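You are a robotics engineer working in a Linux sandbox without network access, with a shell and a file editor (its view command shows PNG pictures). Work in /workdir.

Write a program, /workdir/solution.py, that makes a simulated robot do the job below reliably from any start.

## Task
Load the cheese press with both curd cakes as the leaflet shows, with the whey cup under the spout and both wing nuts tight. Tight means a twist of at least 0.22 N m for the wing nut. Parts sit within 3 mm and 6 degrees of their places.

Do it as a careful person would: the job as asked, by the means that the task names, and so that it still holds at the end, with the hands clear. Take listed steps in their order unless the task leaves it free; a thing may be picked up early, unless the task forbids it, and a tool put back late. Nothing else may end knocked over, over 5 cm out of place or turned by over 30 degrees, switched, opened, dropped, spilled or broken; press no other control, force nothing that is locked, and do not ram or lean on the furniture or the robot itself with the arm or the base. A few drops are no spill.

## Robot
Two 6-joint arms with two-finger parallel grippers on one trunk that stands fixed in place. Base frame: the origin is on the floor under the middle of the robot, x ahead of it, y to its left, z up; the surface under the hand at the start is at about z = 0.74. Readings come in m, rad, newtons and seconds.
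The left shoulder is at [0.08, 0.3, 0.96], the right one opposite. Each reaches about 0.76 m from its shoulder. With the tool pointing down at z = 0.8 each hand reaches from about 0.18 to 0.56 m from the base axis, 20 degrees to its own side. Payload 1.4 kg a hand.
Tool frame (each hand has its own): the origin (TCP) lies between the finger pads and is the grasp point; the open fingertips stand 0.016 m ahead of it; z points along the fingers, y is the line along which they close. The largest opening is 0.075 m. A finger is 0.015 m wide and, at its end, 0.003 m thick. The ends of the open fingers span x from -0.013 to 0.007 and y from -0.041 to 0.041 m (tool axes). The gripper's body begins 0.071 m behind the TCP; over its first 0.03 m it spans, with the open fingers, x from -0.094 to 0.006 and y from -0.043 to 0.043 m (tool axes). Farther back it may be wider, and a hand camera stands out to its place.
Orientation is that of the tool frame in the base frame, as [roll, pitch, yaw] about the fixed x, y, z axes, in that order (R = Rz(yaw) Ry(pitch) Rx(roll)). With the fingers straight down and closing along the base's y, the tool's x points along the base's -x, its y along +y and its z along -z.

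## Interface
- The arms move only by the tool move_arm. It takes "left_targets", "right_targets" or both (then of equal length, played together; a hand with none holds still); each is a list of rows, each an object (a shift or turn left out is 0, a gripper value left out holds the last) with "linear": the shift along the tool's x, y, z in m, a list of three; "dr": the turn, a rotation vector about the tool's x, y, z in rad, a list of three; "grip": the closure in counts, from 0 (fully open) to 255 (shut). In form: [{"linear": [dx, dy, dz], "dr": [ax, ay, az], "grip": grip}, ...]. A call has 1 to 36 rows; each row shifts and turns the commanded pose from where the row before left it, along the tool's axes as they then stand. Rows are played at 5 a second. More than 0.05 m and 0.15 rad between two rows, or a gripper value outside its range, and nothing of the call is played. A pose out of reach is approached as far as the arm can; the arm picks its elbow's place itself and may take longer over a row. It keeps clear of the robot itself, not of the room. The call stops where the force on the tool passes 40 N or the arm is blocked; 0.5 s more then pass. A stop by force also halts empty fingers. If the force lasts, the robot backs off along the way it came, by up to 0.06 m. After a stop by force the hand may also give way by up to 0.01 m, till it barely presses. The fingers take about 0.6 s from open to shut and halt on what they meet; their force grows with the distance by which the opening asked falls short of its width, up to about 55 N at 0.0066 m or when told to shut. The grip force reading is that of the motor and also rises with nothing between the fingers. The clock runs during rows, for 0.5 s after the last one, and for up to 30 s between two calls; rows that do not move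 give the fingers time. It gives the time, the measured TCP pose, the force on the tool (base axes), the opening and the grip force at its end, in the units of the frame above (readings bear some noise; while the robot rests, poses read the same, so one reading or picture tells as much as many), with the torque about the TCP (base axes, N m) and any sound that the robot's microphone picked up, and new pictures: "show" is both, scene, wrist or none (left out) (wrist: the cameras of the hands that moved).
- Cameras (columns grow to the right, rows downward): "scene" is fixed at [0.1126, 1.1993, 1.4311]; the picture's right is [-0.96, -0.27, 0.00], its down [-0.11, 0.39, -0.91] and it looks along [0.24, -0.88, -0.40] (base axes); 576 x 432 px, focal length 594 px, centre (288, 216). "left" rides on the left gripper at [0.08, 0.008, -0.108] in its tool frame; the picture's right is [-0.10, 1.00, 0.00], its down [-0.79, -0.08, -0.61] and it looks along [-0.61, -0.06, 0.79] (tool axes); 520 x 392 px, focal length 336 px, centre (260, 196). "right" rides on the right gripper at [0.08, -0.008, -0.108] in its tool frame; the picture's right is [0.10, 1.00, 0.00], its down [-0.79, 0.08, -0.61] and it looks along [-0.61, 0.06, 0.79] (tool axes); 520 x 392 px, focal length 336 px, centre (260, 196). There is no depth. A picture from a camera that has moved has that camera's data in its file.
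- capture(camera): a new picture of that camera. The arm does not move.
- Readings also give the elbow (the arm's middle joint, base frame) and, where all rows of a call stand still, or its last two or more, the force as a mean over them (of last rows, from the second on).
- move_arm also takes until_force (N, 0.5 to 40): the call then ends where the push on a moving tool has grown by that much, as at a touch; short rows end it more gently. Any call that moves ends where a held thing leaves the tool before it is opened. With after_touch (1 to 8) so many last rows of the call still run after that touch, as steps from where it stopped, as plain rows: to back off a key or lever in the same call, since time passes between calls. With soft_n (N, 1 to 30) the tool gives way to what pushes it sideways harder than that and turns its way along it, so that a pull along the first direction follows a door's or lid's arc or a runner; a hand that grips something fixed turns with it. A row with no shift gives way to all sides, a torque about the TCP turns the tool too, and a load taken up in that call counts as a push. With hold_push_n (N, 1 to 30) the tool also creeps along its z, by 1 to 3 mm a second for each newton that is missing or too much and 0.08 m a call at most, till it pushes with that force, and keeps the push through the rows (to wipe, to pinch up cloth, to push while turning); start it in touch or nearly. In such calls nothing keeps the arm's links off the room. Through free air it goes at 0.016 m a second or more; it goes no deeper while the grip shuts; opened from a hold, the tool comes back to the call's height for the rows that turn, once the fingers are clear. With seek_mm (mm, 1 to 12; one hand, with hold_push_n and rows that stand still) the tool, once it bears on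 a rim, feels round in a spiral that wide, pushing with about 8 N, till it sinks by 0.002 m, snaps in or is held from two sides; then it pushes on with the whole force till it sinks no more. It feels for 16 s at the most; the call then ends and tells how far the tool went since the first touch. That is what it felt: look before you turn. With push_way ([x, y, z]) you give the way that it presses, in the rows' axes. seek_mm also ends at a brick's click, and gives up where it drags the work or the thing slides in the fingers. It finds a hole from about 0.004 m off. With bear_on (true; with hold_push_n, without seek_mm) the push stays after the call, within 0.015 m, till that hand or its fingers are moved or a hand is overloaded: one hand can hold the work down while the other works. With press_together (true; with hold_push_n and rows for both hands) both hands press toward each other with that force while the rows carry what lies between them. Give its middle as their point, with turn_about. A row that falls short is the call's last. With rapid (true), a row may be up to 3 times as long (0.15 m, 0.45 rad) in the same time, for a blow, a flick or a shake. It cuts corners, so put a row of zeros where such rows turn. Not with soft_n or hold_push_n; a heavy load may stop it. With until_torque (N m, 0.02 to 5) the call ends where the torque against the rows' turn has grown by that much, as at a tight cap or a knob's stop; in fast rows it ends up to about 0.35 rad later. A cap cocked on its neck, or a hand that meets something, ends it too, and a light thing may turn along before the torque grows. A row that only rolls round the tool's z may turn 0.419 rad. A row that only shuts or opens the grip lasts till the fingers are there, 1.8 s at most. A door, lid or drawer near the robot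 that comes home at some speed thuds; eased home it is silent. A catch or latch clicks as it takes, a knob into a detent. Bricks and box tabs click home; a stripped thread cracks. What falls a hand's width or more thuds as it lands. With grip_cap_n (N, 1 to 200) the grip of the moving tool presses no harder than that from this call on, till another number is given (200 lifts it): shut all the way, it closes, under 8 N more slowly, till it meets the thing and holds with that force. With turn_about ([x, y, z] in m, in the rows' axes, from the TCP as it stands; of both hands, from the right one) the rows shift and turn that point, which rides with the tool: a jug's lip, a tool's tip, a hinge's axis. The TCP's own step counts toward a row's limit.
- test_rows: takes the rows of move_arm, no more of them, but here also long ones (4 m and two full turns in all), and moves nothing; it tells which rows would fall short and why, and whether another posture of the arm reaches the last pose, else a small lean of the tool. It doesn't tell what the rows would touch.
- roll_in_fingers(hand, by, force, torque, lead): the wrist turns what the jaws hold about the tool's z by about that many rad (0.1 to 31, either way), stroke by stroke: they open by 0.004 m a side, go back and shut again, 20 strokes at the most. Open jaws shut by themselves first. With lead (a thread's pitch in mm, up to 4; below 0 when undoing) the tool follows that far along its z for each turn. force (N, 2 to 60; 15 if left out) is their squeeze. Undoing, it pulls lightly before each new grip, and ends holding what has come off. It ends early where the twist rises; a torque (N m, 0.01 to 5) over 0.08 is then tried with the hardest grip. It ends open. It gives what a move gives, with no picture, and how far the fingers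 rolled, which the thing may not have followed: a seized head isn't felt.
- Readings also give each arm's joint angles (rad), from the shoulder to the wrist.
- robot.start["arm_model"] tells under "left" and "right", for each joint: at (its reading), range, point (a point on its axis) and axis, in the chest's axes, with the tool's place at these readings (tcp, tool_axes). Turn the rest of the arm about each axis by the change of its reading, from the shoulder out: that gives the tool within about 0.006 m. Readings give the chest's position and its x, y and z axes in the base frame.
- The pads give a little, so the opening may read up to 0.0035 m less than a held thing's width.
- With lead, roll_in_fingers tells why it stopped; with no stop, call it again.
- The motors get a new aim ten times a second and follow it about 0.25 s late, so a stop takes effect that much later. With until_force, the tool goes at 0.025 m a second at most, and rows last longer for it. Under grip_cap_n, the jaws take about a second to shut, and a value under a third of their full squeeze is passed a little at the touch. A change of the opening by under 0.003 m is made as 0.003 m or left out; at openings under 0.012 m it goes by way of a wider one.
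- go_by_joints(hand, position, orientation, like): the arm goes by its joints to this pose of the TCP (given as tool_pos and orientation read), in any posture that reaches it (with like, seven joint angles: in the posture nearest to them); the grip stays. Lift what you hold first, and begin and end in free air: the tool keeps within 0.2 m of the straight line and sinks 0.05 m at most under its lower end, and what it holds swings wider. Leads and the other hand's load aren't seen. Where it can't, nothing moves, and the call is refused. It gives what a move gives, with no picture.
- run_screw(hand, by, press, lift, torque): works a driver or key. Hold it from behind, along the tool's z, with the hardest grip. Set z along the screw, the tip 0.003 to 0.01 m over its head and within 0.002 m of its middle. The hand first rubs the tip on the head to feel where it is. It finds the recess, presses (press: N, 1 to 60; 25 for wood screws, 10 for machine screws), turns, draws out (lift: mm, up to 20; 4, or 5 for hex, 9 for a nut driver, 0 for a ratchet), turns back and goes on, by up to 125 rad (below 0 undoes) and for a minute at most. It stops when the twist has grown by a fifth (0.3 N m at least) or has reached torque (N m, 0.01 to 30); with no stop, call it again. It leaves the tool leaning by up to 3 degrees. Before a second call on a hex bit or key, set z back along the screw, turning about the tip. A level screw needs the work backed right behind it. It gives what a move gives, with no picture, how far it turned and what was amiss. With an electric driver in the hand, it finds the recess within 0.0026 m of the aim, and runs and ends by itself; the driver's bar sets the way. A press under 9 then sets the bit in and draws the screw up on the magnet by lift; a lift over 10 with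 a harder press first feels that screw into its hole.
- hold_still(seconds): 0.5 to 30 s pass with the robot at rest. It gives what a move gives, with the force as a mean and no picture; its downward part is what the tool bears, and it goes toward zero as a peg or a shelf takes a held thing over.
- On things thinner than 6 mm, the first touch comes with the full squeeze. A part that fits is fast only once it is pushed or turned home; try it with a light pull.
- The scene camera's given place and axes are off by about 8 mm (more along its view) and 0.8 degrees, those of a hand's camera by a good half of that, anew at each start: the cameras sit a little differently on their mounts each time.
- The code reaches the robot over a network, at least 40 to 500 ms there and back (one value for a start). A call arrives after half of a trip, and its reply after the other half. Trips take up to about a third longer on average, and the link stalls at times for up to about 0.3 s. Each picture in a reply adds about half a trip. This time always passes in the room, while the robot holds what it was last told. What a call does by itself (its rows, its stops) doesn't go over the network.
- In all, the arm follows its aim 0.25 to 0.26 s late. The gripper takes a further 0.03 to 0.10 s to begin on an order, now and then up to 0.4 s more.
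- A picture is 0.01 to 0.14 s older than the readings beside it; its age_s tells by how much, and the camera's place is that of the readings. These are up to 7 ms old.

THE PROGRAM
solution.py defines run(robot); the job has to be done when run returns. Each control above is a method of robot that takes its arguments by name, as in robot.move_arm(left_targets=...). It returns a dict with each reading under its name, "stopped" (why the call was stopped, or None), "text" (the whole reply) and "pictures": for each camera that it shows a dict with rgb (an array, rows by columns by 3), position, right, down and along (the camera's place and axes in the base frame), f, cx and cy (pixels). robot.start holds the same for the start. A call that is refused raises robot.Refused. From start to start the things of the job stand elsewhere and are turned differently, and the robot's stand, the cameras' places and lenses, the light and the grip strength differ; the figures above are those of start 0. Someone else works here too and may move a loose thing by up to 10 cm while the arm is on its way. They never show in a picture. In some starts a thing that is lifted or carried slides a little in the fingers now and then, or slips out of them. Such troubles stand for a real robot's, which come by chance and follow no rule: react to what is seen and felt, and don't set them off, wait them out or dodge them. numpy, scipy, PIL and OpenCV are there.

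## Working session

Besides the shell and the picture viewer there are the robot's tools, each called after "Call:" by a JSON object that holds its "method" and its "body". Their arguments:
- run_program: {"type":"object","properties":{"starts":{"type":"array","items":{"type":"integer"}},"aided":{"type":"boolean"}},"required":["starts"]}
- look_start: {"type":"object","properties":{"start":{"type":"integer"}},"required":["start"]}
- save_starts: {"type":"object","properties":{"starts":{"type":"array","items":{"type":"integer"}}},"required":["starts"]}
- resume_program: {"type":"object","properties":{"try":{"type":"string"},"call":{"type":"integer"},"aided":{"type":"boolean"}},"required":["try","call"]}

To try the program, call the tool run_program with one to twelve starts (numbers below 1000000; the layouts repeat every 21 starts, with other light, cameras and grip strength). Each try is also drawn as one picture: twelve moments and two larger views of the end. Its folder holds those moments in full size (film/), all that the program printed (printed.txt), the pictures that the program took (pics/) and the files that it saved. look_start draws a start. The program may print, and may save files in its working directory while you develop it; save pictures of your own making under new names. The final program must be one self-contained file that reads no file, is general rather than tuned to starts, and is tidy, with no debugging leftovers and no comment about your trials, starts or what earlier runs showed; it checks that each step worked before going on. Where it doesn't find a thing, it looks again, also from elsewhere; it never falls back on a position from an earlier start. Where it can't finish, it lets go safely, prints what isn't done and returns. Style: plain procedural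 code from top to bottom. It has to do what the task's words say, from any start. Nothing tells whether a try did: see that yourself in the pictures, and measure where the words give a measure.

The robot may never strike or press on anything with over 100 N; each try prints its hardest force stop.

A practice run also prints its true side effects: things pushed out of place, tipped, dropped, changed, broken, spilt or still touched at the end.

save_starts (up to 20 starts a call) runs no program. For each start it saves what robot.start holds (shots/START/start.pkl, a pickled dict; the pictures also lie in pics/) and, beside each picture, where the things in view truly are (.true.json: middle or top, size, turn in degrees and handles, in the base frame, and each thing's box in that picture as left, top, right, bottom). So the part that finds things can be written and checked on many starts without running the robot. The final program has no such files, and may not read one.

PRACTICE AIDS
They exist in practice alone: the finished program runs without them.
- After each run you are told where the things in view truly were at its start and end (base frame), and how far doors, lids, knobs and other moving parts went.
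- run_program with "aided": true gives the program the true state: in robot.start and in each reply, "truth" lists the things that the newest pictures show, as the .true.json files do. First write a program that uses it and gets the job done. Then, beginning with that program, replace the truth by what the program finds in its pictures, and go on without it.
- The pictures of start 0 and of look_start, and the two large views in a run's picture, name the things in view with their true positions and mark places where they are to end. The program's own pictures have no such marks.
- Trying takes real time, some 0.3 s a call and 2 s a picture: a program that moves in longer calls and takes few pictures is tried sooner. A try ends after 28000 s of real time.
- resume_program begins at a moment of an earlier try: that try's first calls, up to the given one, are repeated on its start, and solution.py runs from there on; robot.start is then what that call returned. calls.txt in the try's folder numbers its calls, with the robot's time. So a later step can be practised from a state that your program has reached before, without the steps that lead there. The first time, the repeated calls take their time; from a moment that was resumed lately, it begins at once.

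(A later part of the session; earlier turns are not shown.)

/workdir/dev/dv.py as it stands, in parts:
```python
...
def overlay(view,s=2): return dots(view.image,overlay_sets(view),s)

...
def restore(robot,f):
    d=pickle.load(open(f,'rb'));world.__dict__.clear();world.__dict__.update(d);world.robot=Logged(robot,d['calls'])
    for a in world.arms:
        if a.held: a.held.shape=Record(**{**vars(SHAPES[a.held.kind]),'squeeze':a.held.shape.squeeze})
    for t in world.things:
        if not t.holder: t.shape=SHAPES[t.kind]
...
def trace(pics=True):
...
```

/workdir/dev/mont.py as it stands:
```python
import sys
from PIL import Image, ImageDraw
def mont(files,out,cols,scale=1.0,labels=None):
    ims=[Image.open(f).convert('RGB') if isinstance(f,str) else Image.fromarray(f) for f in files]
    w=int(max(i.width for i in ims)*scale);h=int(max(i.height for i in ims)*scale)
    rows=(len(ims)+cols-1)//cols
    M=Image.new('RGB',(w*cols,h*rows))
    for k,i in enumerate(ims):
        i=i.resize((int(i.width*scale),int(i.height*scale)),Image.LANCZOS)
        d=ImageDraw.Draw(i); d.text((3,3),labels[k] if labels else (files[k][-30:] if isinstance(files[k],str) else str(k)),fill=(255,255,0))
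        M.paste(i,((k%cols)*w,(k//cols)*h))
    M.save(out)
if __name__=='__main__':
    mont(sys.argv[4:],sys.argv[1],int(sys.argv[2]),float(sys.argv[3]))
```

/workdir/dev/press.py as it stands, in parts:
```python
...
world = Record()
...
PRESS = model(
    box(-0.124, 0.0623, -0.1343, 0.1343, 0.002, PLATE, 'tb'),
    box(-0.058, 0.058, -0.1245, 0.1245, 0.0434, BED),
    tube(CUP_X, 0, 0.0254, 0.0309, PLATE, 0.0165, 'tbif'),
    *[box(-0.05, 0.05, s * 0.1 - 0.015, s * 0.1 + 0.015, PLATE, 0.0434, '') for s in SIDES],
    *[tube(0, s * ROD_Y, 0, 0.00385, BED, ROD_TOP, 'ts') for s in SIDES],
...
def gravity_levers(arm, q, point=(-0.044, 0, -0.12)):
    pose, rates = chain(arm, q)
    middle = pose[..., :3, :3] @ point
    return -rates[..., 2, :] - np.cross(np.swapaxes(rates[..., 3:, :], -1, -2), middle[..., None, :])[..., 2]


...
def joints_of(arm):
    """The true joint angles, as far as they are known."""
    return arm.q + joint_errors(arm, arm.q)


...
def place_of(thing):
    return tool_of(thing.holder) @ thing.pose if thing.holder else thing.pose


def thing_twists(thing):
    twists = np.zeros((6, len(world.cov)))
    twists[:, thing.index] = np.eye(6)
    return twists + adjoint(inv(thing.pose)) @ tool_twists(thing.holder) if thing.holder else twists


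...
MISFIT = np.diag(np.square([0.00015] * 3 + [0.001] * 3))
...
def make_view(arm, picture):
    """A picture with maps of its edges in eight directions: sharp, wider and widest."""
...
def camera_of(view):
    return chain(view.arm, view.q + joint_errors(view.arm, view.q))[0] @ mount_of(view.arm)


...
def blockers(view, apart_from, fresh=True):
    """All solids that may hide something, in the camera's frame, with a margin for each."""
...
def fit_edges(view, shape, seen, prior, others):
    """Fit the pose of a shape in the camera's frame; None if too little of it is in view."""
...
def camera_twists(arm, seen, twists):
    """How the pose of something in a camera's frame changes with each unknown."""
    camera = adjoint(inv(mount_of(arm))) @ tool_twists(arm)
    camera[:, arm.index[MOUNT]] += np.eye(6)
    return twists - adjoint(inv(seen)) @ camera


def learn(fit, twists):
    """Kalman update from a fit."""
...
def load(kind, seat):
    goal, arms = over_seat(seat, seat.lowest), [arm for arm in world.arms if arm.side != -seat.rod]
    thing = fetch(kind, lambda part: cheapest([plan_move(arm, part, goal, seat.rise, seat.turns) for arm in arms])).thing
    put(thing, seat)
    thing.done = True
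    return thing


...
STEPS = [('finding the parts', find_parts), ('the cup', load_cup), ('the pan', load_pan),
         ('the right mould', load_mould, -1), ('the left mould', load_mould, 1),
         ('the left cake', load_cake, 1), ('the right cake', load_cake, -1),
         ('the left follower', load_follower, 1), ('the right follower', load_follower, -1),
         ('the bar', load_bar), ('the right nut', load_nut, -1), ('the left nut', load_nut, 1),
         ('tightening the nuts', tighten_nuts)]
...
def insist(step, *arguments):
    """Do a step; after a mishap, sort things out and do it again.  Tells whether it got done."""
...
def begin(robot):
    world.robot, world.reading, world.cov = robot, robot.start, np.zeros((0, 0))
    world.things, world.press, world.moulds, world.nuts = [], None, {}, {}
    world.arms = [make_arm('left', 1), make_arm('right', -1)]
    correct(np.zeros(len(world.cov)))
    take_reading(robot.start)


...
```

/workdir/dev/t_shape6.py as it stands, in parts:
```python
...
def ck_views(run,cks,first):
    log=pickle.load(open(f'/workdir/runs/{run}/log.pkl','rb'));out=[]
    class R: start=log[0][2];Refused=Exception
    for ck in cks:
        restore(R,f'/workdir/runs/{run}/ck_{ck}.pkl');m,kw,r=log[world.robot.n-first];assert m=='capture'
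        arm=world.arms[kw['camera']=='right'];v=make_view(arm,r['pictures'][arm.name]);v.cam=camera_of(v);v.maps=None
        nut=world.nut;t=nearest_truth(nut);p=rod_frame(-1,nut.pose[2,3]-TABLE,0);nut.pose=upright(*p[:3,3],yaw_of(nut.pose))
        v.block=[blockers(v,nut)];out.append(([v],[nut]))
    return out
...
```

View /workdir/dev/m.png

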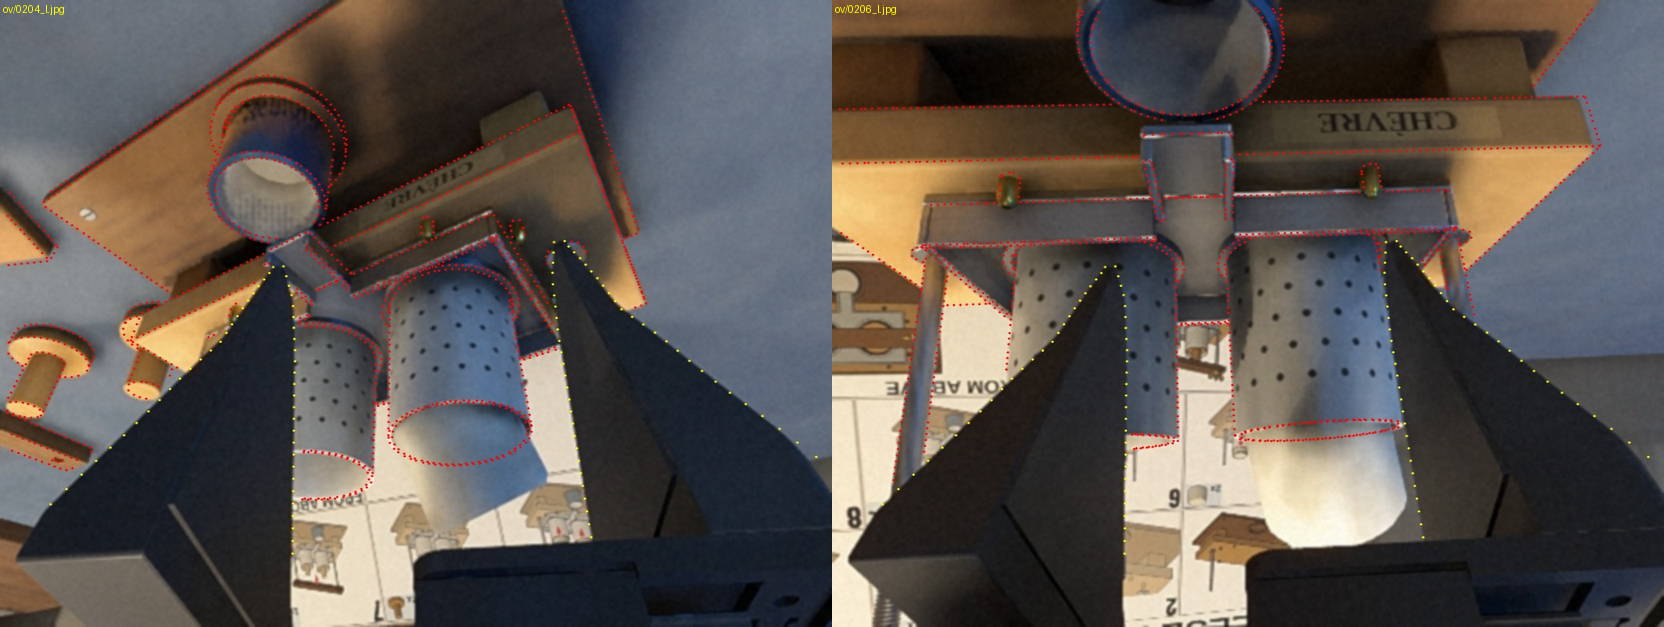

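```bash
cd /workdir/runs/032_start25; python3 - <<'E'
import sys,pickle
L=pickle.load(open('log.pkl','rb'))
for k in (198,200,201,204):
    m,kw,r=L[k];print(k,m,len(kw.get('right_targets',[])),r.get('right_tool_pos'),r.get('right_grip_width'),r.get('right_contact_force'),r['text'][:330].replace('\n',' | '))
    print([(t['centre'],t['tilt']) for t in r.get('truth') or [] if 'cake' in t['name'] and t['centre'][2]>.79])
E
cd ..; grep -B12 -A4 "TROUBLE the right arm stopped in row 7" 032_start23/trace.txt | sed 's/ w=[0-9]*//' | cut -c1-200 | grep -v "settle\|search"; echo;  sed -n '/CHECKPOINT 10/,/cannot be found/p' 032_start21/trace.txt | sed 's/ w=[0-9]*//' | cut -c1-230 | grep -v search | head -70
```

```text
198 move_arm 8 [0.3824, -0.1493, 0.8184] 0.0461 [-0.9, -0.5, -1.3] time: 380.5 | left_tool_pos: [0.3656, 0.3074, 0.9819] | left_orientation: [-3.087, 0.33, -3.1] | left_contact_force: [-1.0, 0.2, -1.5] | left_wrist_torque: [0.0, -0.03, -0.04] | left_grip_width: 0.0695 | left_grasp_force: 0.1 | left_joint angles: [-0.054, -0.01, 0.0, 1.826, 0.998, 1.513, -0.01] | left_elbow: [0.0769, 0.3007, 1.224] | right_tool_p
[([0.383, -0.139, 0.801], 0)]
200 move_arm 19 [0.5349, 0.0829, 0.9438] 0.0291 [-0.3, 0.3, -0.2] time: 385.7 | left_tool_pos: [0.3657, 0.3074, 0.982] | left_orientation: [-3.087, 0.33, -3.1] | left_contact_force: [0.4, -0.4, 0.1] | left_wrist_torque: [0.0, 0.02, -0.01] | left_grip_width: 0.0695 | left_grasp_force: 0.1 | left_joint angles: [-0.054, -0.01, 0.0, 1.826, 0.998, 1.513, -0.012] | left_elbow: [0.0769, 0.3007, 1.224] | right_tool_pos
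[([0.541, 0.092, 0.884], 30)]
201 move_arm 3 [0.5349, 0.0828, 0.9438] 0.0111 [-0.3, -1.4, -0.6] time: 386.9 | left_tool_pos: [0.3656, 0.3074, 0.982] | left_orientation: [-3.087, 0.33, -3.1] | left_contact_force: [0.2, 0.5, 0.3] | left_mean force: [-0.06, 0.07, -0.02] | left_wrist_torque: [-0.02, 0.03, 0.0] | left_grip_width: 0.0695 | left_grasp_force: 0.0 | left_joint angles: [-0.054, -0.01, 0.0, 1.826, 0.998, 1.513, -0.012] | left_elbow: [
[([0.542, 0.092, 0.883], 28)]
204 capture 0 None None None taken
[([0.542, 0.092, 0.883], 28)]
[414 t=812]  look r pre0.81 mou0.88 mou0.74 fol0.98 fol0.00 bar0.74 nut0.86
[414 t=812]  PUT nut est [538.1 -47.8 942.8] yaw -60.1 tilt 0.2 | true [538. -50. 943.] yaw -61.0 tilt 0
[414 t=812] CHECKPOINT 10
[414 t=812]  TAKE nut r 1.4 w44 l25 h6 nut est [ 568.1 -454.   751.1] yaw -83.7 tilt 0.0 | true [ 568. -456.  751.] yaw -85.0 tilt 0
[416 t=820]  grip (0.064,) -> 0.0637 0.0
[418 t=825]  look r nut0.89
[420 t=828]  look r nut0.93
[422 t=831]  look r nut0.90
[425 t=838]  grip (0, 20) -> 0.0427 19.1
[427 t=840]  look r nut0.92 nut est [ 565.3 -453.   773.6] yaw -84.5 tilt 0.7 | true [ 565. -455.  773.] yaw -85.0 tilt 1
[427 t=840]  TAKEN nut est [ 565.3 -453.   773.6] yaw -84.5 tilt 0.7 | true [ 565. -455.  773.] yaw -85.0 tilt 1
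[428 t=844]  TROUBLE the right arm stopped in row 7 (right hand): the held thing left the tool; the commanded pose is now the measured one < insist load_nut load fetch make_way set_down travel follow 
[429 t=845]  grip (0, 20) -> 0.0 12.1
[431 t=848]  look r pre0.93 boa0.70 nut0.00
[431 t=848]  FOUND nut est [ 562.7 -354.4  751. ] yaw -69.6 tilt 0.0 | true [ 562. -356.  751.] yaw -71.0 tilt 0

[467 t=785] CHECKPOINT 10
[467 t=785]  TAKE nut r 1.4 w44 l10 h-8 nut est [ 384.5 -354.8  751. ] yaw 81.7 tilt 0.0 | true [ 386. -352.  751.] yaw -98.0 tilt 0
[469 t=793]  grip (0.064,) -> 0.0637 0.1
[471 t=797]  look r pre0.86 boa0.88 nut0.94
[473 t=800]  look r pre0.95 boa0.76 nut0.88
[475 t=802]  look r boa0.67 nut0.89
[480 t=811]  settle False 5 calls [ 2.  -0.3 -0.7] [ 2. -3.  3.]
[481 t=813]  grip (0, 20) -> 0.0428 15.8
[483 t=816]  look r boa0.72 nut0.90 nut est [ 384.8 -354.   776.8] yaw 81.4 tilt 0.1 | true [ 385. -352.  777.] yaw -98.0 tilt 0
[483 t=816]  TAKEN nut est [ 384.8 -354.   776.8] yaw 81.4 tilt 0.1 | true [ 385. -352.  777.] yaw -98.0 tilt 0
[485 t=822]  look r pre0.79 nut0.89 nut est [329.2  -1.5 768.6] yaw -179.8 tilt 0.4 | true [328.   0. 769.] yaw 1.0 tilt 0
[487 t=826]  settle True 2 calls [-0.3  1.   0.3] [ 5. -7. 48.]
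[489 t=829]  grip (0.054,) -> 0.0536 0.1
[491 t=832]  look r pre0.90 cup0.81 nut0.86
[491 t=832]  SETDOWN nut est [334.5   5.3 750.5] yaw -179.9 tilt 0.8 | true [334.   7. 751.] yaw 0.0 tilt 0
[491 t=832]  TAKE nut l 1.4 w44 l34 h-89 nut est [334.5   5.3 750.5] yaw -179.9 tilt 0.8 | true [334.   7. 751.] yaw 0.0 tilt 0
[493 t=840]  grip (0.064,) -> 0.0644 0.1
[495 t=845]  look l pre0.97 mou1.00 bar0.95 pan0.74 cup0.93 nut0.98 nut0.74
[497 t=848]  look l pre0.75 pan0.73 cup0.70 nut0.98
[499 t=851]  look l pre0.75 cup0.00 nut0.93
[500 t=853]  settle True 1 calls [ 0.2 -0.7 -0.4] [-2.  1. -4.]
[501 t=855]  grip (0, 20) -> 0.0428 16.2
[503 t=858]  look l pre0.76 boa0.00 nut0.97 nut est [333.1   6.7 776.3] yaw -179.6 tilt 0.6 | true [332.   8. 776.] yaw 0.0 tilt 0
[503 t=858]  TAKEN nut est [333.1   6.7 776.3] yaw -179.6 tilt 0.6 | true [332.   8. 776.] yaw 0.0 tilt 0
[506 t=867]  look r pre0.77 fol0.79 bar0.90 pan0.77 nut est [537.2  96.4 974.4] yaw -120.2 tilt 0.3 | true [538. 100. 973.] yaw 60.0 tilt 0
[507 t=867]  look l pre0.91 mou0.82 fol0.77 fol0.00 bar0.97 nut0.93 nut0.00 nut est [538.   97.8 975. ] yaw -120.0 tilt 0.3 | true [538. 100. 973.] yaw 60.0 tilt 0
[511 t=874]  settle False 4 calls [1.1 0.7 2.6] [ -4.  -9. -16.]
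[512 t=874]  look r pre0.87 mou0.00 bar0.91 pan0.70 nut est [539.7  97.6 965.9] yaw -121.1 tilt 0.6 | true [539.  98. 965.] yaw 59.0 tilt 1
[513 t=874]  look l pre0.00 mou0.71 mou0.00 bar0.75 pan0.67 nut0.94 nut0.92 nut est [540.2  97.4 966.9] yaw -121.1 tilt 0.7 | true [540.  98. 966.] yaw 59.0 tilt 1
[514 t=877]  settle True 1 calls [-0.1  0.1 -0.4] [ -0.   5. -26.]
[515 t=877]  look r pre0.82 bar0.90 pan0.71 nut est [538.6  97.  962.9] yaw -121.7 tilt 0.3 | true [537.  98. 960.] yaw 58.0 tilt 0
[516 t=877]  look l pre0.50 mou0.00 bar0.00 nut0.96 nut est [538.7  97.  963. ] yaw -121.8 tilt 0.3 | true [537.  98. 961.] yaw 58.0 tilt 0
[516 t=877]  LINED nut est [538.7  97.  963. ] yaw -121.8 tilt 0.3 | true [537.  98. 961.] yaw 58.0 tilt 0
[518 t=881]  look l pre0.00 mou0.92 fol0.93 bar0.71 nut0.00 nut0.89 nut est [549.8  91.7 952.7] yaw -120.8 tilt 3.3 | true [546.  95. 954.] yaw 59.0 tilt 45
[520 t=883]  look r pre0.75 mou0.68 fol0.82 bar0.92 pan0.70 nut est [549.8  91.3 968.1] yaw -121.0 tilt 3.4 | true [547.  95. 969.] yaw 59.0 tilt 45
[521 t=883]  LOOSEN nut
[521 t=883]  look l pre0.73 mou0.66 mou0.88 fol0.93 bar0.94 nut0.61 nut0.00 nut est [549.6  90.9 969.1] yaw -121.3 tilt 0.4 | true [547.  95. 969.] yaw 59.0 tilt 45
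[525 t=891]  settle False 4 calls [ 1.4 -0.9  2.8] [ 6. -2.  4.]
[526 t=891]  look r pre0.84 fol0.73 bar0.92 pan0.73 nut est [540.1  95.9 966.2] yaw -120.0 tilt 0.3 | true [538. 102. 966.] yaw 60.0 tilt 46
[527 t=891]  look l pre0.00 mou0.00 mou0.70 fol0.00 bar0.74 pan0.71 nut0.63 nut0.00 nut est [540.3  96.1 966.3] yaw -120.2 tilt 0.5 | true [538. 102. 966.] yaw 60.0 tilt 46
[531 t=898]  settle False 4 calls [ 0.6  1.8 -0.4] [  6.  -3. -13.]
[532 t=898]  look r pre0.83 fol0.82 bar0.92 pan0.78 nut est [539.3  98.6 962.9] yaw -121.0 tilt 0.4 | true [536. 102. 963.] yaw 59.0 tilt 47
[533 t=898]  look l pre0.00 mou0.94 mou0.00 fol0.98 bar0.69 nut0.61 nut0.87 nut est [539.3  98.2 962.6] yaw -121.3 tilt 0.4 | true [536. 102. 963.] yaw 59.0 tilt 47
[536 t=904]  settle True 3 calls [ 0.  -0.1 -0.7] [  5.  -6. -32.]
[537 t=904]  look r pre0.78 bar0.90 pan0.77 nut est [538.7  96.7 962.7] yaw -122.1 tilt 0.5 | true [536. 102. 963.] yaw 59.0 tilt 47
[538 t=904]  look l pre0.93 mou0.84 fol0.91 fol0.00 bar0.78 nut0.61 nut est [538.9  96.8 962.9] yaw -122.2 tilt 0.6 | true [536. 102. 963.] yaw 59.0 tilt 47
[538 t=904]  LINED nut est [538.9  96.8 962.9] yaw -122.2 tilt 0.6 | true [536. 102. 963.] yaw 59.0 tilt 47
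[540 t=908]  look l pre0.00 mou0.00 fol0.00 fol0.00 nut0.00 nut est [546.1  95.  955. ] yaw -120.6 tilt 2.8 | true [542. 101. 959.] yaw 60.0 tilt 80
[542 t=910]  look r pre0.83 mou0.00 bar0.91 nut est [547.3  94.4 969. ] yaw -120.6 tilt 3.2 | true [543. 101. 972.] yaw 60.0 tilt 80
[543 t=910]  look l pre0.90 mou0.00 mou0.87 fol0.96 fol0.00 bar0.77 nut0.00 nut est [547.8  95.2 969. ] yaw -120.4 tilt 3.2 | true [543. 101. 972.] yaw 60.0 tilt 80
[543 t=910]  TROUBLE the nut is not where it was < insist load_nut load put line_up sight
[544 t=912]  grip (0, 20) -> 0.0428 17.2
[547 t=921]  look l pre0.73 boa0.00 nut0.00 nut est [335.6   4.7 770.4] yaw -179.5 tilt 0.3 | true [334.  11. 775.] yaw 1.0 tilt 83
[549 t=924]  settle True 2 calls [ 0.8  0.3 -0.5] [  4.   2. -18.]
[551 t=928]  grip (0.054,) -> 0.0536 0.1
[553 t=930]  look l pre0.84 pan0.69 nut0.00
[553 t=930]  TROUBLE the nut is not where it was < insist empty_hands set_down sight
[556 t=938]  LOOSEN nut
[556 t=938]  look l pre0.97 boa0.71 mou0.71 bar0.76 pan0.85 nut0.59
[558 t=942]  look l pre0.98 boa0.75 mou0.74 mou0.90 bar0.99 pan0.84 cup0.93 nut0.54
[560 t=947]  look l pre0.97 cup0.94 nut0.51
[562 t=952]  look l pre0.92 boa0.00 pan0.83 cup0.79
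[564 t=956]  look l pre0.98 boa0.67 mou0.91 bar0.96 pan0.84 cup0.94 nut0.00
[595 t=1010]  TROUBLE the nut cannot be found < insist find_again
```

```bash
cd /workdir/runs; free -m | head -2; sed -n '/CHECKPOINT 08/,/first rod/p' 032_start35/trace.txt | sed 's/ w=[0-9]*//; s/ \(fol\|mou\|cak\|pan\|cup\|boa\|nut\)[01]\.[0-9]*//g; s/bar est //' | cut -c1-170 | grep -v search | head -64
```

```text
               total        used        free      shared  buff/cache   available
Mem:            3984         342        3536          13         340        3641
[379 t=650] CHECKPOINT 08
[379 t=650]  TAKE bar r 3.7 w32 l35 h6 [ 581.9 -390.6  748. ] yaw 5.6 tilt 0.0 | true [ 570. -392.  748.] yaw 5.0 tilt 0
[380 t=652]  grip (0.052000000000000005,) -> 0.0516 0.1
[382 t=657]  look r pre0.93 bar1.00
[384 t=659]  look r pre0.73 bar0.95
[386 t=662]  look r bar0.85
[389 t=667]  settle True 3 calls [-0.1 -0.2 -0.5] [ 7. -3.  3.]
[390 t=668]  grip (0, 200) -> 0.0314 50.9
[392 t=671]  look r bar0.79 [ 583.2 -391.1  774.3] yaw 5.4 tilt 0.1 | true [ 571. -392.  774.] yaw 5.0 tilt 0
[392 t=671]  TAKEN [ 583.2 -391.1  774.3] yaw 5.4 tilt 0.1 | true [ 571. -392.  774.] yaw 5.0 tilt 0
[394 t=676]  look r pre0.96 bar0.86 [ 412.  -132.2 1008.5] yaw 68.4 tilt 0.2 | true [ 403. -132. 1008.] yaw 68.0 tilt 0
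[395 t=678]  grip (0.041999999999999996,) -> 0.042 0.1
[397 t=684]  look l pre0.93 bar0.76 [ 411.8 -132.3 1009. ] yaw 68.4 tilt 0.3 | true [ 402. -132. 1008.] yaw 68.0 tilt 0
[398 t=687]  settle True 1 calls [-0.8  0.8 -1.7] [-1.  1.  3.]
[400 t=689]  look r pre0.95 bar0.85 [ 411.7 -132.3 1008.9] yaw 68.4 tilt 0.2 | true [ 402. -132. 1008.] yaw 68.0 tilt 0
[401 t=689]  look l pre0.93 bar0.89 [ 411.7 -132.3 1008.9] yaw 68.4 tilt 0.2 | true [ 402. -132. 1008.] yaw 68.0 tilt 0
[404 t=695]  settle True 3 calls [ 0.3 -0.7  0.4] [ 1. -1.  3.]
[405 t=696]  grip (0, 200) -> 0.0154 51.2
[406 t=698]  grip (0.075,) -> 0.0749 0.1
[408 t=700]  look r pre0.97 bar0.97 [ 411.5 -131.6 1008.8] yaw 68.4 tilt 0.3 | true [ 402. -132. 1008.] yaw 68.0 tilt 0
[409 t=700]  look l pre0.95 bar0.91 [ 411.4 -132.  1009. ] yaw 68.4 tilt 0.3 | true [ 402. -132. 1008.] yaw 68.0 tilt 0
[409 t=700]  PASSED [ 411.4 -132.  1009. ] yaw 68.4 tilt 0.3 | true [ 402. -132. 1008.] yaw 68.0 tilt 0
[413 t=714]  look r pre0.00 bar0.00 [599.    2.1 978.3] yaw 90.6 tilt 1.7 | true [591.   2. 978.] yaw 90.0 tilt 2
[414 t=714]  LOOSEN bar
[414 t=714]  look l pre0.94 bar0.99 [603.2   2.3 978. ] yaw 90.4 tilt 1.7 | true [591.   2. 978.] yaw 90.0 tilt 2
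[418 t=721]  settle False 4 calls [ 0.   0.7 -1.7] [ 2. 21.  0.]
[419 t=721]  look r pre0.00 bar0.93 [597.9   2.4 963.5] yaw 90.3 tilt 2.6 | true [585.   2. 961.] yaw 90.0 tilt 3
[420 t=721]  look l pre0.84 bar0.84 [597.6   2.1 963.4] yaw 90.4 tilt 2.6 | true [585.   2. 961.] yaw 90.0 tilt 3
[424 t=728]  settle True 4 calls [0.2 0.2 0.6] [ -3.   3. -11.]
[425 t=728]  look r pre0.00 bar0.90 [595.8   1.4 965.1] yaw 89.7 tilt 2.2 | true [583.   1. 963.] yaw 90.0 tilt 2
[426 t=728]  look l pre0.89 bar0.88 [595.7   1.7 964.7] yaw 89.8 tilt 2.2 | true [583.   1. 963.] yaw 90.0 tilt 2
[428 t=730]  look r pre0.56 bar0.92 [595.8   1.7 961.6] yaw 89.8 tilt 2.0 | true [583.   1. 960.] yaw 90.0 tilt 2
[429 t=730]  look l pre0.79 bar0.78 [595.7   1.7 961.6] yaw 89.8 tilt 2.0 | true [583.   1. 960.] yaw 90.0 tilt 2
[431 t=732]  look r pre0.54 bar0.88 [595.5   0.8 972.7] yaw 89.8 tilt 2.0 | true [583.   1. 971.] yaw 90.0 tilt 2
[432 t=732]  look l pre0.94 bar0.81 [595.5   1.  972.5] yaw 89.8 tilt 2.0 | true [583.   1. 971.] yaw 90.0 tilt 2
[436 t=740]  settle True 4 calls [ 0.3  0.4 -0.8] [ 3.  8. -7.]
[437 t=740]  look r pre0.00 bar0.97 [596.2   1.7 962.5] yaw 89.9 tilt 1.9 | true [583.   1. 961.] yaw 90.0 tilt 2
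[438 t=740]  look l pre0.77 bar0.80 [596.    1.5 962.3] yaw 89.9 tilt 1.9 | true [583.   1. 961.] yaw 90.0 tilt 2
[440 t=742]  look r pre0.55 bar0.82 [595.7   1.  961.3] yaw 89.9 tilt 1.9 | true [583.   1. 960.] yaw 90.0 tilt 2
[441 t=742]  look l pre0.93 bar0.82 [595.8   1.2 961.4] yaw 89.9 tilt 1.9 | true [583.   1. 960.] yaw 90.0 tilt 2
[443 t=744]  LOOSEN bar
[443 t=744]  look r pre0.00 bar0.99 [598.    4.4 968.1] yaw 89.5 tilt 2.3 | true [583.   1. 967.] yaw 90.0 tilt 2
[444 t=744]  look l pre0.87 bar0.81 [596.9   1.1 968.6] yaw 89.5 tilt 2.4 | true [583.   1. 967.] yaw 90.0 tilt 2
[447 t=750]  settle True 3 calls [ 0.1  0.1 -1. ] [ 1.  3. -2.]
[448 t=750]  look r pre0.53 bar0.95 [596.1   1.5 961.7] yaw 90.3 tilt 1.8 | true [583.   2. 960.] yaw 90.0 tilt 2
[449 t=750]  look l pre0.84 bar0.85 [596.    1.9 961.6] yaw 90.4 tilt 1.8 | true [583.   2. 960.] yaw 90.0 tilt 2
[453 t=756]  settle True 4 calls [ 0.5 -0.4  1.7] [-4. -5.  1.]
[454 t=756]  look r pre0.00 bar0.95 [597.    1.  965.5] yaw 90.4 tilt 2.2 | true [584.   1. 964.] yaw 90.0 tilt 2
[455 t=756]  look l pre0.87 bar0.87 [596.9   1.1 965.5] yaw 90.5 tilt 2.2 | true [584.   1. 964.] yaw 90.0 tilt 2
[457 t=759]  look r pre0.54 bar0.95 [597.    1.1 960.8] yaw 90.5 tilt 1.8 | true [584.   1. 960.] yaw 90.0 tilt 1
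[458 t=759]  look l pre0.75 bar0.83 [596.9   1.1 960.9] yaw 90.5 tilt 1.8 | true [584.   1. 960.] yaw 90.0 tilt 1
[460 t=761]  look r pre0.53 bar1.00 [597.2   2.  970.2] yaw 90.6 tilt 1.7 | true [584.   1. 969.] yaw 90.0 tilt 1
[461 t=761]  look l pre0.00 bar0.85 [597.1   2.1 970.2] yaw 90.7 tilt 1.7 | true [584.   1. 969.] yaw 90.0 tilt 1
[462 t=764]  settle True 1 calls [-0.   0.2  0.2] [-2. 24.  3.]
[463 t=764]  look r pre0.50 bar0.98 [596.9   1.6 963.8] yaw 90.5 tilt 2.5 | true [583.   0. 962.] yaw 90.0 tilt 3
[464 t=764]  look l pre0.00 bar0.88 [596.6   0.9 964.1] yaw 90.4 tilt 2.5 | true [583.   0. 962.] yaw 90.0 tilt 3
[466 t=766]  look r pre0.54 bar1.00 [596.7   0.9 961.2] yaw 90.5 tilt 2.4 | true [583.   0. 960.] yaw 90.0 tilt 3
[467 t=766]  look l pre0.78 bar0.82 [596.6   0.8 961.6] yaw 90.5 tilt 2.4 | true [583.   0. 960.] yaw 90.0 tilt 3
[469 t=768]  look r pre0.58 bar0.96 [596.4   0.7 970.7] yaw 90.5 tilt 2.4 | true [584.   0. 969.] yaw 90.0 tilt 3
[470 t=768]  look l pre0.96 bar0.81 [596.4   0.6 970.9] yaw 90.5 tilt 2.4 | true [584.   0. 969.] yaw 90.0 tilt 3
[474 t=775]  settle True 4 calls [0.2 0.  0.6] [ -2. -19.   7.]
[475 t=775]  look r pre0.54 bar1.00 [597.1   1.5 964.4] yaw 90.7 tilt 2.4 | true [584.   1. 964.] yaw 91.0 tilt 2
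[476 t=775]  look l pre0.84 bar0.85 [597.1   1.3 964.5] yaw 90.7 tilt 2.4 | true [584.   1. 964.] yaw 91.0 tilt 2
[478 t=778]  look r pre0.54 bar0.97 [597.2   1.4 961. ] yaw 90.7 tilt 2.1 | true [584.   1. 960.] yaw 91.0 tilt 1
```

```bash
cd /workdir/runs/032_start35/ov; python3 - <<'E'
import sys; sys.path.insert(0,'/workdir/dev')
from mont import mont
mont(['0413_r.jpg','0414_l.jpg','0428_r.jpg','0429_l.jpg'],'/workdir/dev/m.png',2,0.9)
E
```

```text
(no output)
```

View /workdir/dev/m.png

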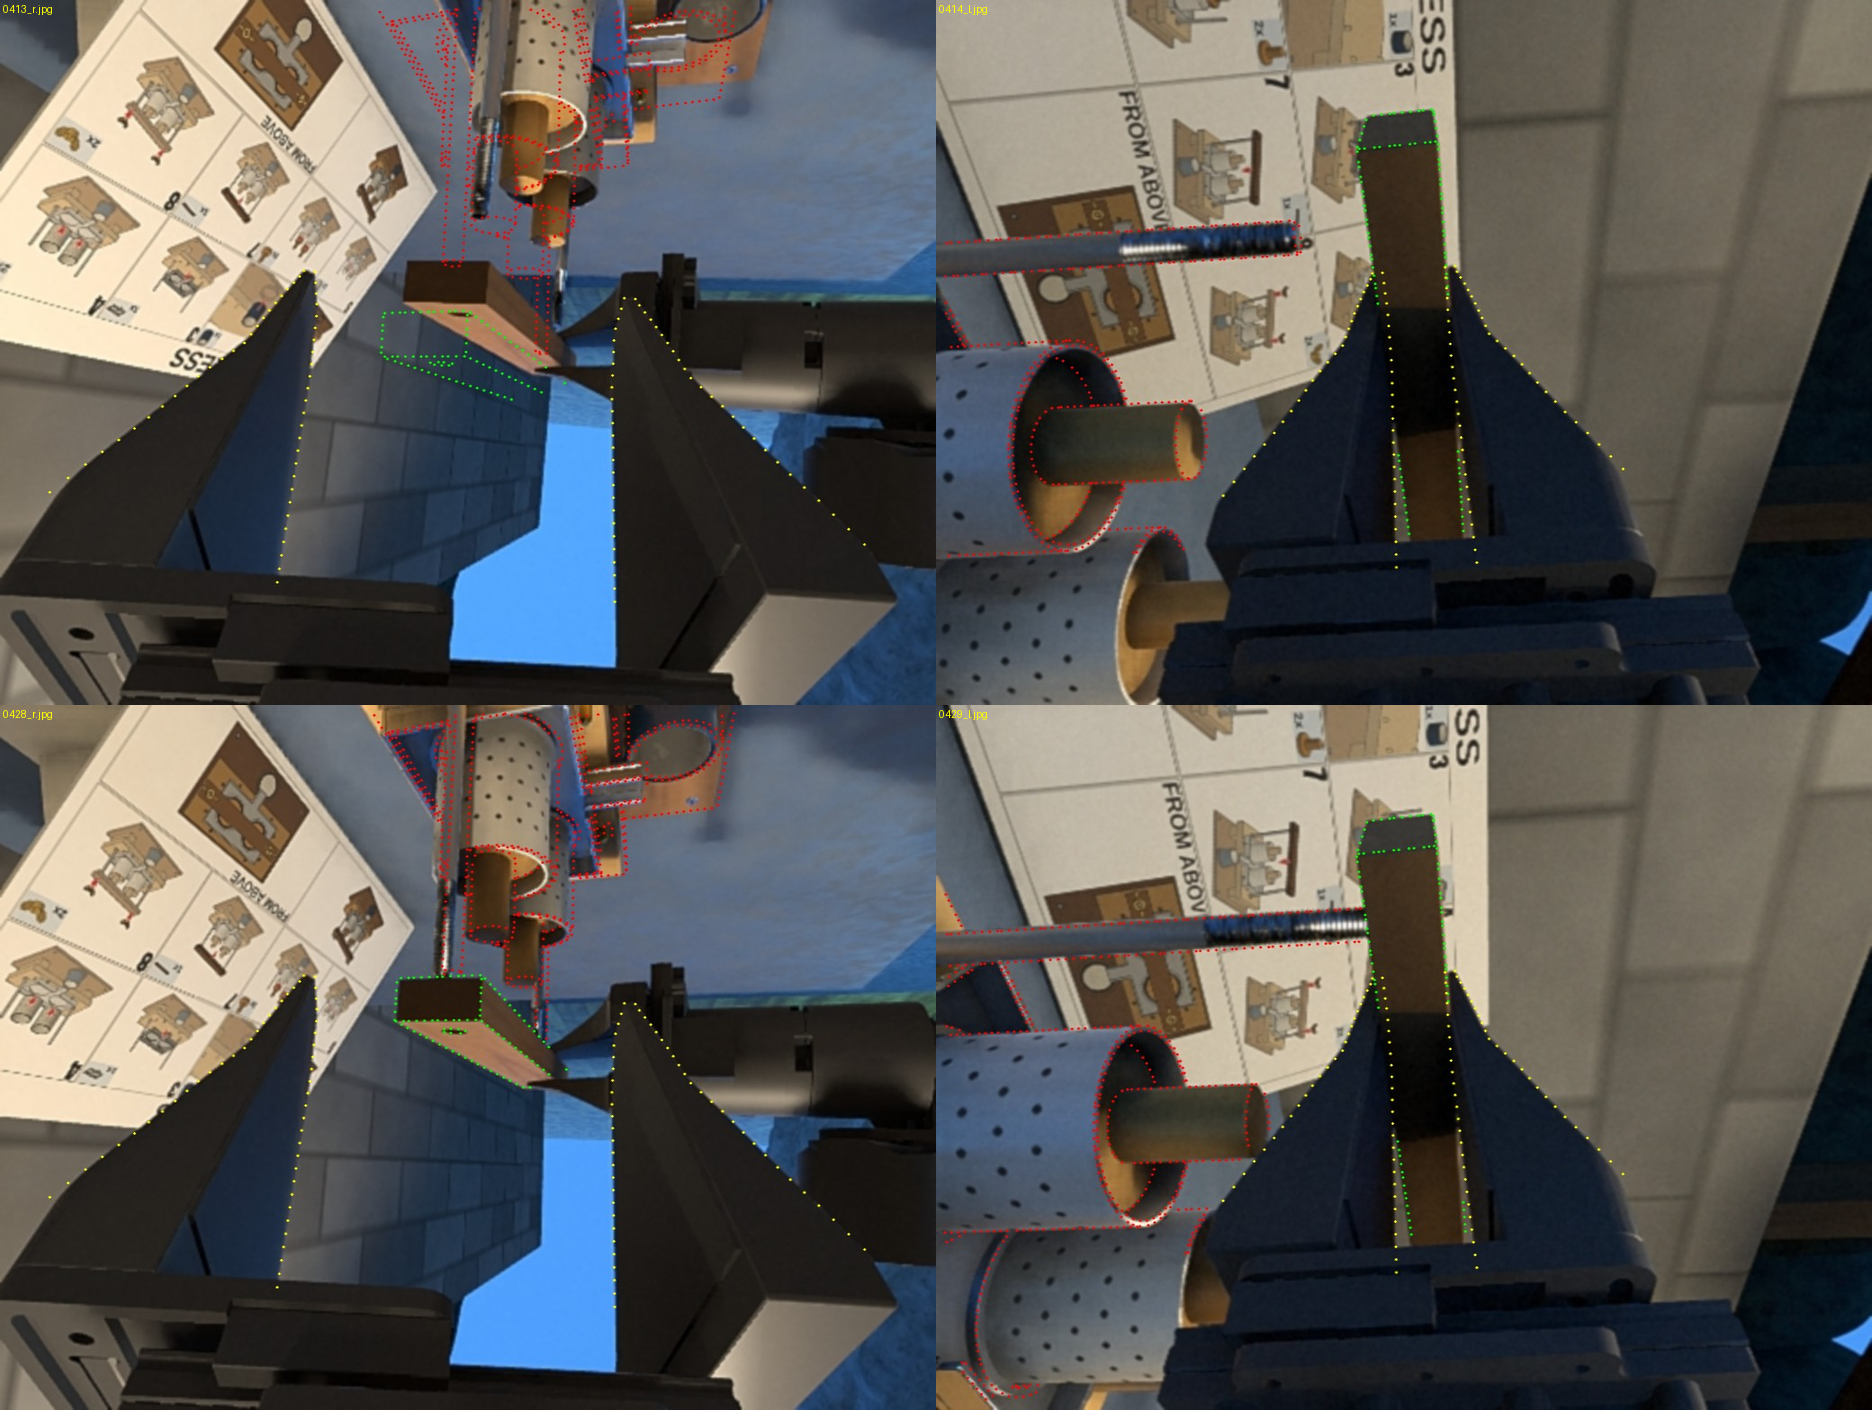

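```bash
cd /workdir/runs/032_start35; python3 - <<'E'
import sys,pickle,numpy as np
L=pickle.load(open('log.pkl','rb'))
for k in range(409,421):
    m,kw,r=L[k];print(k,m,[(a,len(b)) if a.endswith('targets') else b for a,b in kw.items()],r.get('time'),r.get('right_joint angles'),r.get('stopped'),[ (v['age_s'],np.round(v['position'],4).tolist()) for v in (r.get('pictures') or {}).values()], r['text'].split('\n')[-1][:80] if 'chest' not in r['text'].split('\n')[-1] else '')
print(L[413][2].keys(),L[413][2]['pictures']['right'].keys())
print([(t['name'],t['centre']) for t in L[428][2]['truth']])
import sys; sys.path.insert(0,'/workdir/dev')
from mont import mont
mont(['ov/0419_r.jpg','ov/0420_l.jpg'],'/workdir/dev/m.png',2,0.9)
E
```

```text
409 capture ['left'] None None None [(0.024, [0.3437, 0.0523, 1.0136])] taken
410 move_arm [('right_targets', 22)] 706.3 [-0.066, 0.035, 0.0, 1.796, 1.101, 1.532, 0.007] None [] 
411 move_arm [('left_targets', 13)] 709.5 [-0.066, 0.035, 0.0, 1.794, 1.101, 1.532, 0.009] None [] 
412 move_arm [('right_targets', 18)] 713.7 [0.068, 0.939, 0.0, 0.456, 1.477, 0.878, -0.981] None [] 
413 capture ['right'] None None None [(0.026, [0.5163, -0.3143, 1.023])] taken
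414 capture ['left'] None None None [(0.028, [0.4666, 0.1462, 0.9766])] taken
415 move_arm [('left_targets', 6)] 716.1 [0.068, 0.939, 0.0, 0.452, 1.477, 0.878, -0.981] None [] 
416 move_arm [('left_targets', 5)] 717.7 [0.068, 0.937, 0.0, 0.452, 1.477, 0.878, -0.981] None [] 
417 move_arm [('left_targets', 5)] 719.3 [0.068, 0.937, 0.0, 0.452, 1.477, 0.878, -0.981] None [] 
418 move_arm [('left_targets', 5)] 720.8 [0.068, 0.937, 0.0, 0.452, 1.477, 0.878, -0.981] None [] 
419 capture ['right'] None None None [(0.032, [0.5161, -0.3143, 1.0226])] taken
420 capture ['left'] None None None [(0.024, [0.4601, 0.1463, 0.9633])] taken
dict_keys(['stopped', 'text', 'taken', 'truth', 'pictures']) dict_keys(['position', 'right', 'down', 'along', 'f', 'cx', 'cy', 'age_s', 'rgb'])
[('whey pan', [0.573, 0.001, 0.811]), ('cheese mould', [0.588, -0.038, 0.841]), ('curd cake', [0.589, -0.039, 0.832]), ('wooden follower', [0.588, 0.041, 0.882]), ('cheese mould', [0.588, 0.041, 0.841]), ('curd cake', [0.59, 0.041, 0.832]), ('wooden follower', [0.588, -0.039, 0.882]), ('pressure bar', [0.583, 0.001, 0.96]), ('whey cup', [0.499, 0.001, 0.772]), ('wing nut', [0.367, -0.471, 0.751]), ('wing nut', [0.465, -0.469, 0.751]), ('curd board', [0.427, -0.25, 0.746]), ('press leaflet', [0.86, 0.103, 0.873])]
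```

View /workdir/dev/m.png

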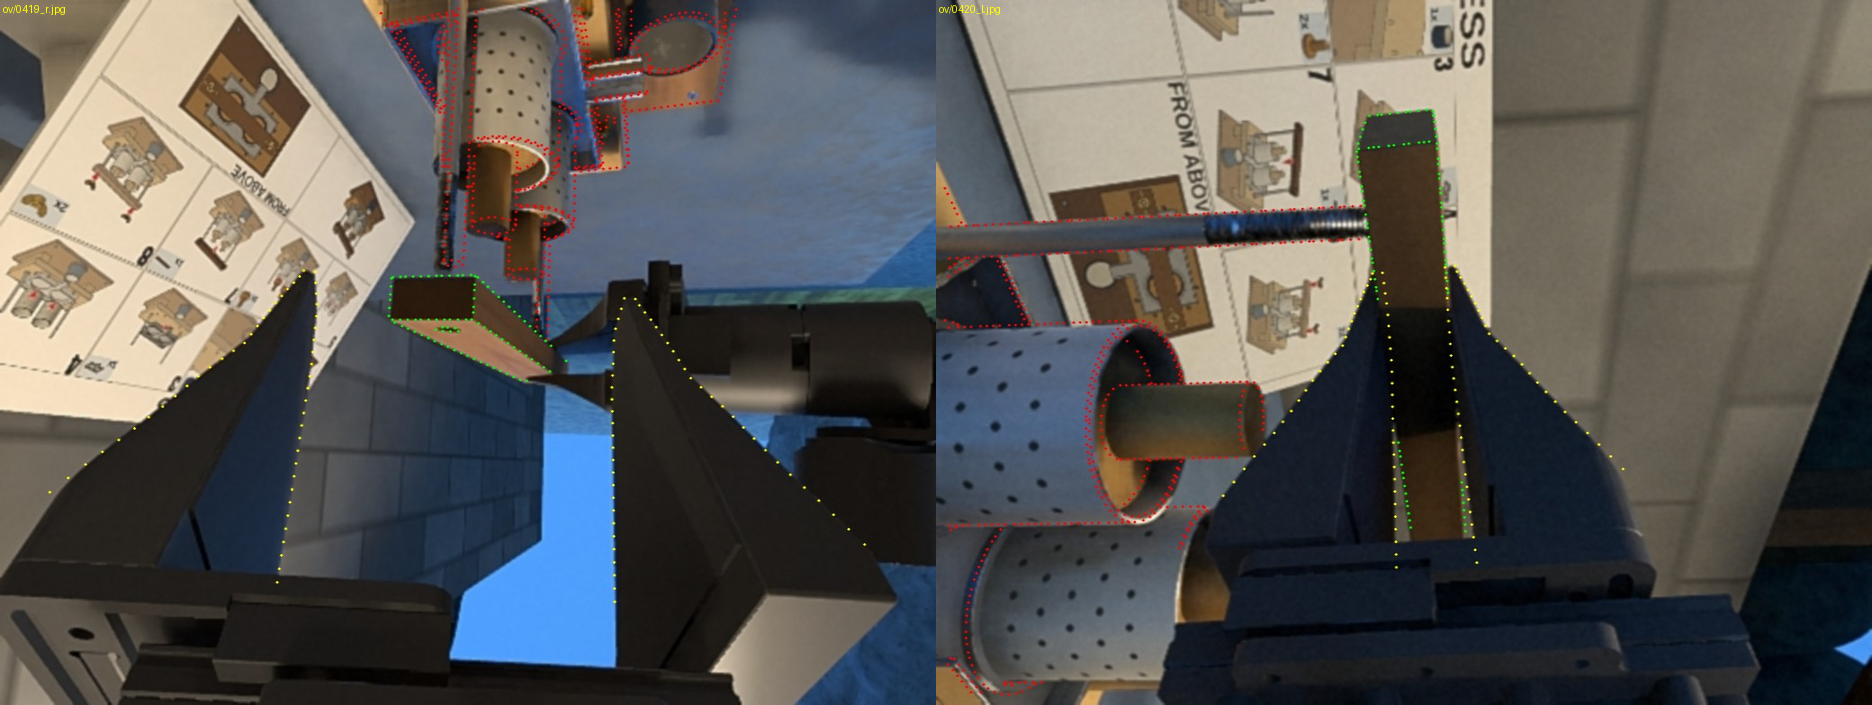

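```bash
cd /workdir/runs/032_start35; ls pics | head -8 | tr '\n' ' '; ls pics | wc -l; sed -n '412,415p' calls.txt | cut -c1-150; grep "^\[41[0-9] " trace.txt | cut -c1-200; python3 - <<'E'
import pickle
L=pickle.load(open('log.pkl','rb'))
print(L[413][2]['taken'], sum(m=='capture' for m,_,_ in L[:414]))
print(L[0][2]['arm_model']['right']['range'])
E
```

```text
000_left.json 000_left.png 000_right.json 000_right.png 000_scene.json 000_scene.png 001_left.json 001_left.png 696
412 713.7 s move_arm
413 713.7 s capture
414 714.1 s capture
415 716.1 s move_arm
[413 t=714 w=1070]  look r pre0.00 mou0.00 mou0.00 fol0.00 fol0.00 bar0.00 pan0.00 cup0.00 bar est [599.    2.1 978.3] yaw 90.6 tilt 1.7 | true [591.   2. 978.] yaw 90.0 tilt 2
[414 t=714 w=1071]  LOOSEN bar
[414 t=714 w=1071]  look l pre0.94 fol0.82 bar0.99 pan0.92 bar est [603.2   2.3 978. ] yaw 90.4 tilt 1.7 | true [591.   2. 978.] yaw 90.0 tilt 2
[418 t=721 w=1084]  settle False 4 calls [ 0.   0.7 -1.7] [ 2. 21.  0.]
[419 t=721 w=1085]  look r pre0.00 mou0.00 fol0.00 bar0.93 pan0.00 cup0.69 bar est [597.9   2.4 963.5] yaw 90.3 tilt 2.6 | true [585.   2. 961.] yaw 90.0 tilt 3
 132
[[-2.58309, 3.01942], [-1.53589, 2.05949], [0.0, 0.0], [0.03491, 3.05433], [-1.53589, 1.53589], [0.03491, 3.10669], [-2.05949, 2.05949]]
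```

```bash
cd /workdir/dev; cat > rp.py <<'E'
# offline replay of a logged run from a checkpoint (code must make the same kinds of calls)
from dv import *
import glob
from PIL import Image
class Stop(Exception): pass
class Replay:
    class Refused(Exception): pass
    def __init__(s,run,n,stop=None):
        s.d=f'/workdir/runs/{run}';s.L=pickle.load(open(s.d+'/log.pkl','rb'));s.start=s.L[0][2];s.stop=stop
        s.off=first_call(run);s.n=n;s.t0=time.time()
        s.files=sorted(f for f in glob.glob(s.d+'/pics/*.png') if not f.split('/')[-1].startswith('000_'))
        caps=[k for k,(m,_,_) in enumerate(s.L) if m=='capture'];s.pic=dict(zip(caps,s.files[len(s.files)-len(caps):]))
    def reply(s,n):
        k=n-s.off;m,kw,r=s.L[k];r=dict(r)
        if m=='capture': r['pictures']={kw['camera']:{**r['pictures'][kw['camera']],'rgb':np.array(Image.open(s.pic[k]).convert('RGB'))}}
        if r.get('truth'): world.truth=r['truth']
        return m,kw,r
    def __getattr__(s,name):
        def call(**kw):
            if s.n==s.stop: raise Stop
            s.n+=1;m,kw0,r=s.reply(s.n)
            if m!=name or (m=='capture' and kw!=kw0): raise Stop(f'diverged at {s.n}: {name} vs {m}')
            return r
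        return call
def first_call(run):
    l=open(f'/workdir/runs/{run}/trace.txt').readline()
    return int(l[1:].split()[0]) if 'resumed' in l else 0
def replay(run,ck,stop,src=None):
    class R: start=None;Refused=Exception
    R.start=pickle.load(open(f'/workdir/runs/{run}/log.pkl','rb'))[0][2]
    if ck is None: begin(Replay(run,0,stop));k0=0
    else: restore(R,f'/workdir/runs/{src or run}/ck_{ck:02d}.pkl');world.robot=Replay(run,world.robot.n,stop);k0=ck+1
    try:
        for name,f,*a in P.STEPS[k0:]: P.insist(f,*a)
    except Stop as e:
        if e.args: print(e)
def next_view(n=None):
    r=world.robot;r.stop=None
    m,kw,d=r.reply(r.n+1);r.n+=1;assert m=='capture',m
    return make_view(world.arms[kw['camera']=='right'],d['pictures'][kw['camera']])
def cam_sigma(view,thing):
    seen=inv(camera_of(view))@place_of(thing);tw=camera_twists(view.arm,seen,thing_twists(thing));return seen,tw,tw@world.cov@tw.T
E
cat > t.py <<'E'
from rp import *
replay('032_start35',8,412)
v=next_view();a=v.arm
print('errors',(a.errors*1e3).round().reshape(5,6));print('sig',(np.sqrt(np.diag(world.cov)[a.index])*1e3).round(1).reshape(5,6));print('lever',gravity_levers(a,a.q),'q',a.q,joints_of(a))
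seen,tw,pr=cam_sigma(v,world.press);print(np.sqrt(np.diag(pr))*1e3)
for s in (1,2,4):
    f=fit_edges(v,PRESS,seen,pr*s*s+MISFIT,blockers(v,world.press));print(s,f.share,f.count,f.surprise*s,f.x*1e3)
e0=a.errors.copy();learn(f,tw);print(((a.errors-e0)*1e3).round(1).reshape(5,6))
cv2.imwrite('m.png',overlay(v)[...,::-1])
E
python3 t.py
```

```text
errors [[  7.  -3.  -7. -64.  26. -33.]
 [  0.  20.  -2. 103.   8.   0.]
 [ -0.  -0.  -0.  -0.   0.   0.]
 [ -6.   4.  -2.   4. -12.   0.]
 [  0.  -0.  -2.  -1.  -5.  -2.]]
sig [[ 2.5  3.   2.8  1.4  0.9  1.7]
 [ 0.   3.8  8.9 14.6 23.8  0. ]
 [ 1.   1.   1.2  1.5  1.5  1.5]
 [ 1.2  1.3  0.4  0.8  1.4  0. ]
 [ 0.2  0.1  0.1  0.8  1.4  1. ]]
lever [-0.    0.47  0.26  0.03  0.03  0.  ] q [ 0.07  0.94  0.46  1.48  0.88 -0.98] [ 0.07  0.94  0.45  1.42  0.9  -1.01]
[1.02 0.87 0.83 1.62 2.53 1.68]
1 0.25155568 178.91635 0.4169593479272801 [-0.37  0.21  0.02  0.23  0.6   0.15]
2 0.32153794 160.08699 3.3509225157558187 [-3.26  1.18 -0.81  0.67  5.64  2.56]
4 0.33691803 142.26807 4.281243355411798 [-3.34  0.51 -2.02 -1.1   5.53  4.44]
[[-0.1  0.5 -0.1 -0.9 -0.3 -0.6]
 [ 0.  -1.3  2.7  2.1  4.6  0. ]
 [-1.1 -1.  -1.8 -3.   0.3  0.5]
 [ 0.1 -0.   0.1  0.1 -0.1  0. ]
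 [ 0.1  0.  -0.   0.  -0.6  0.2]]
```

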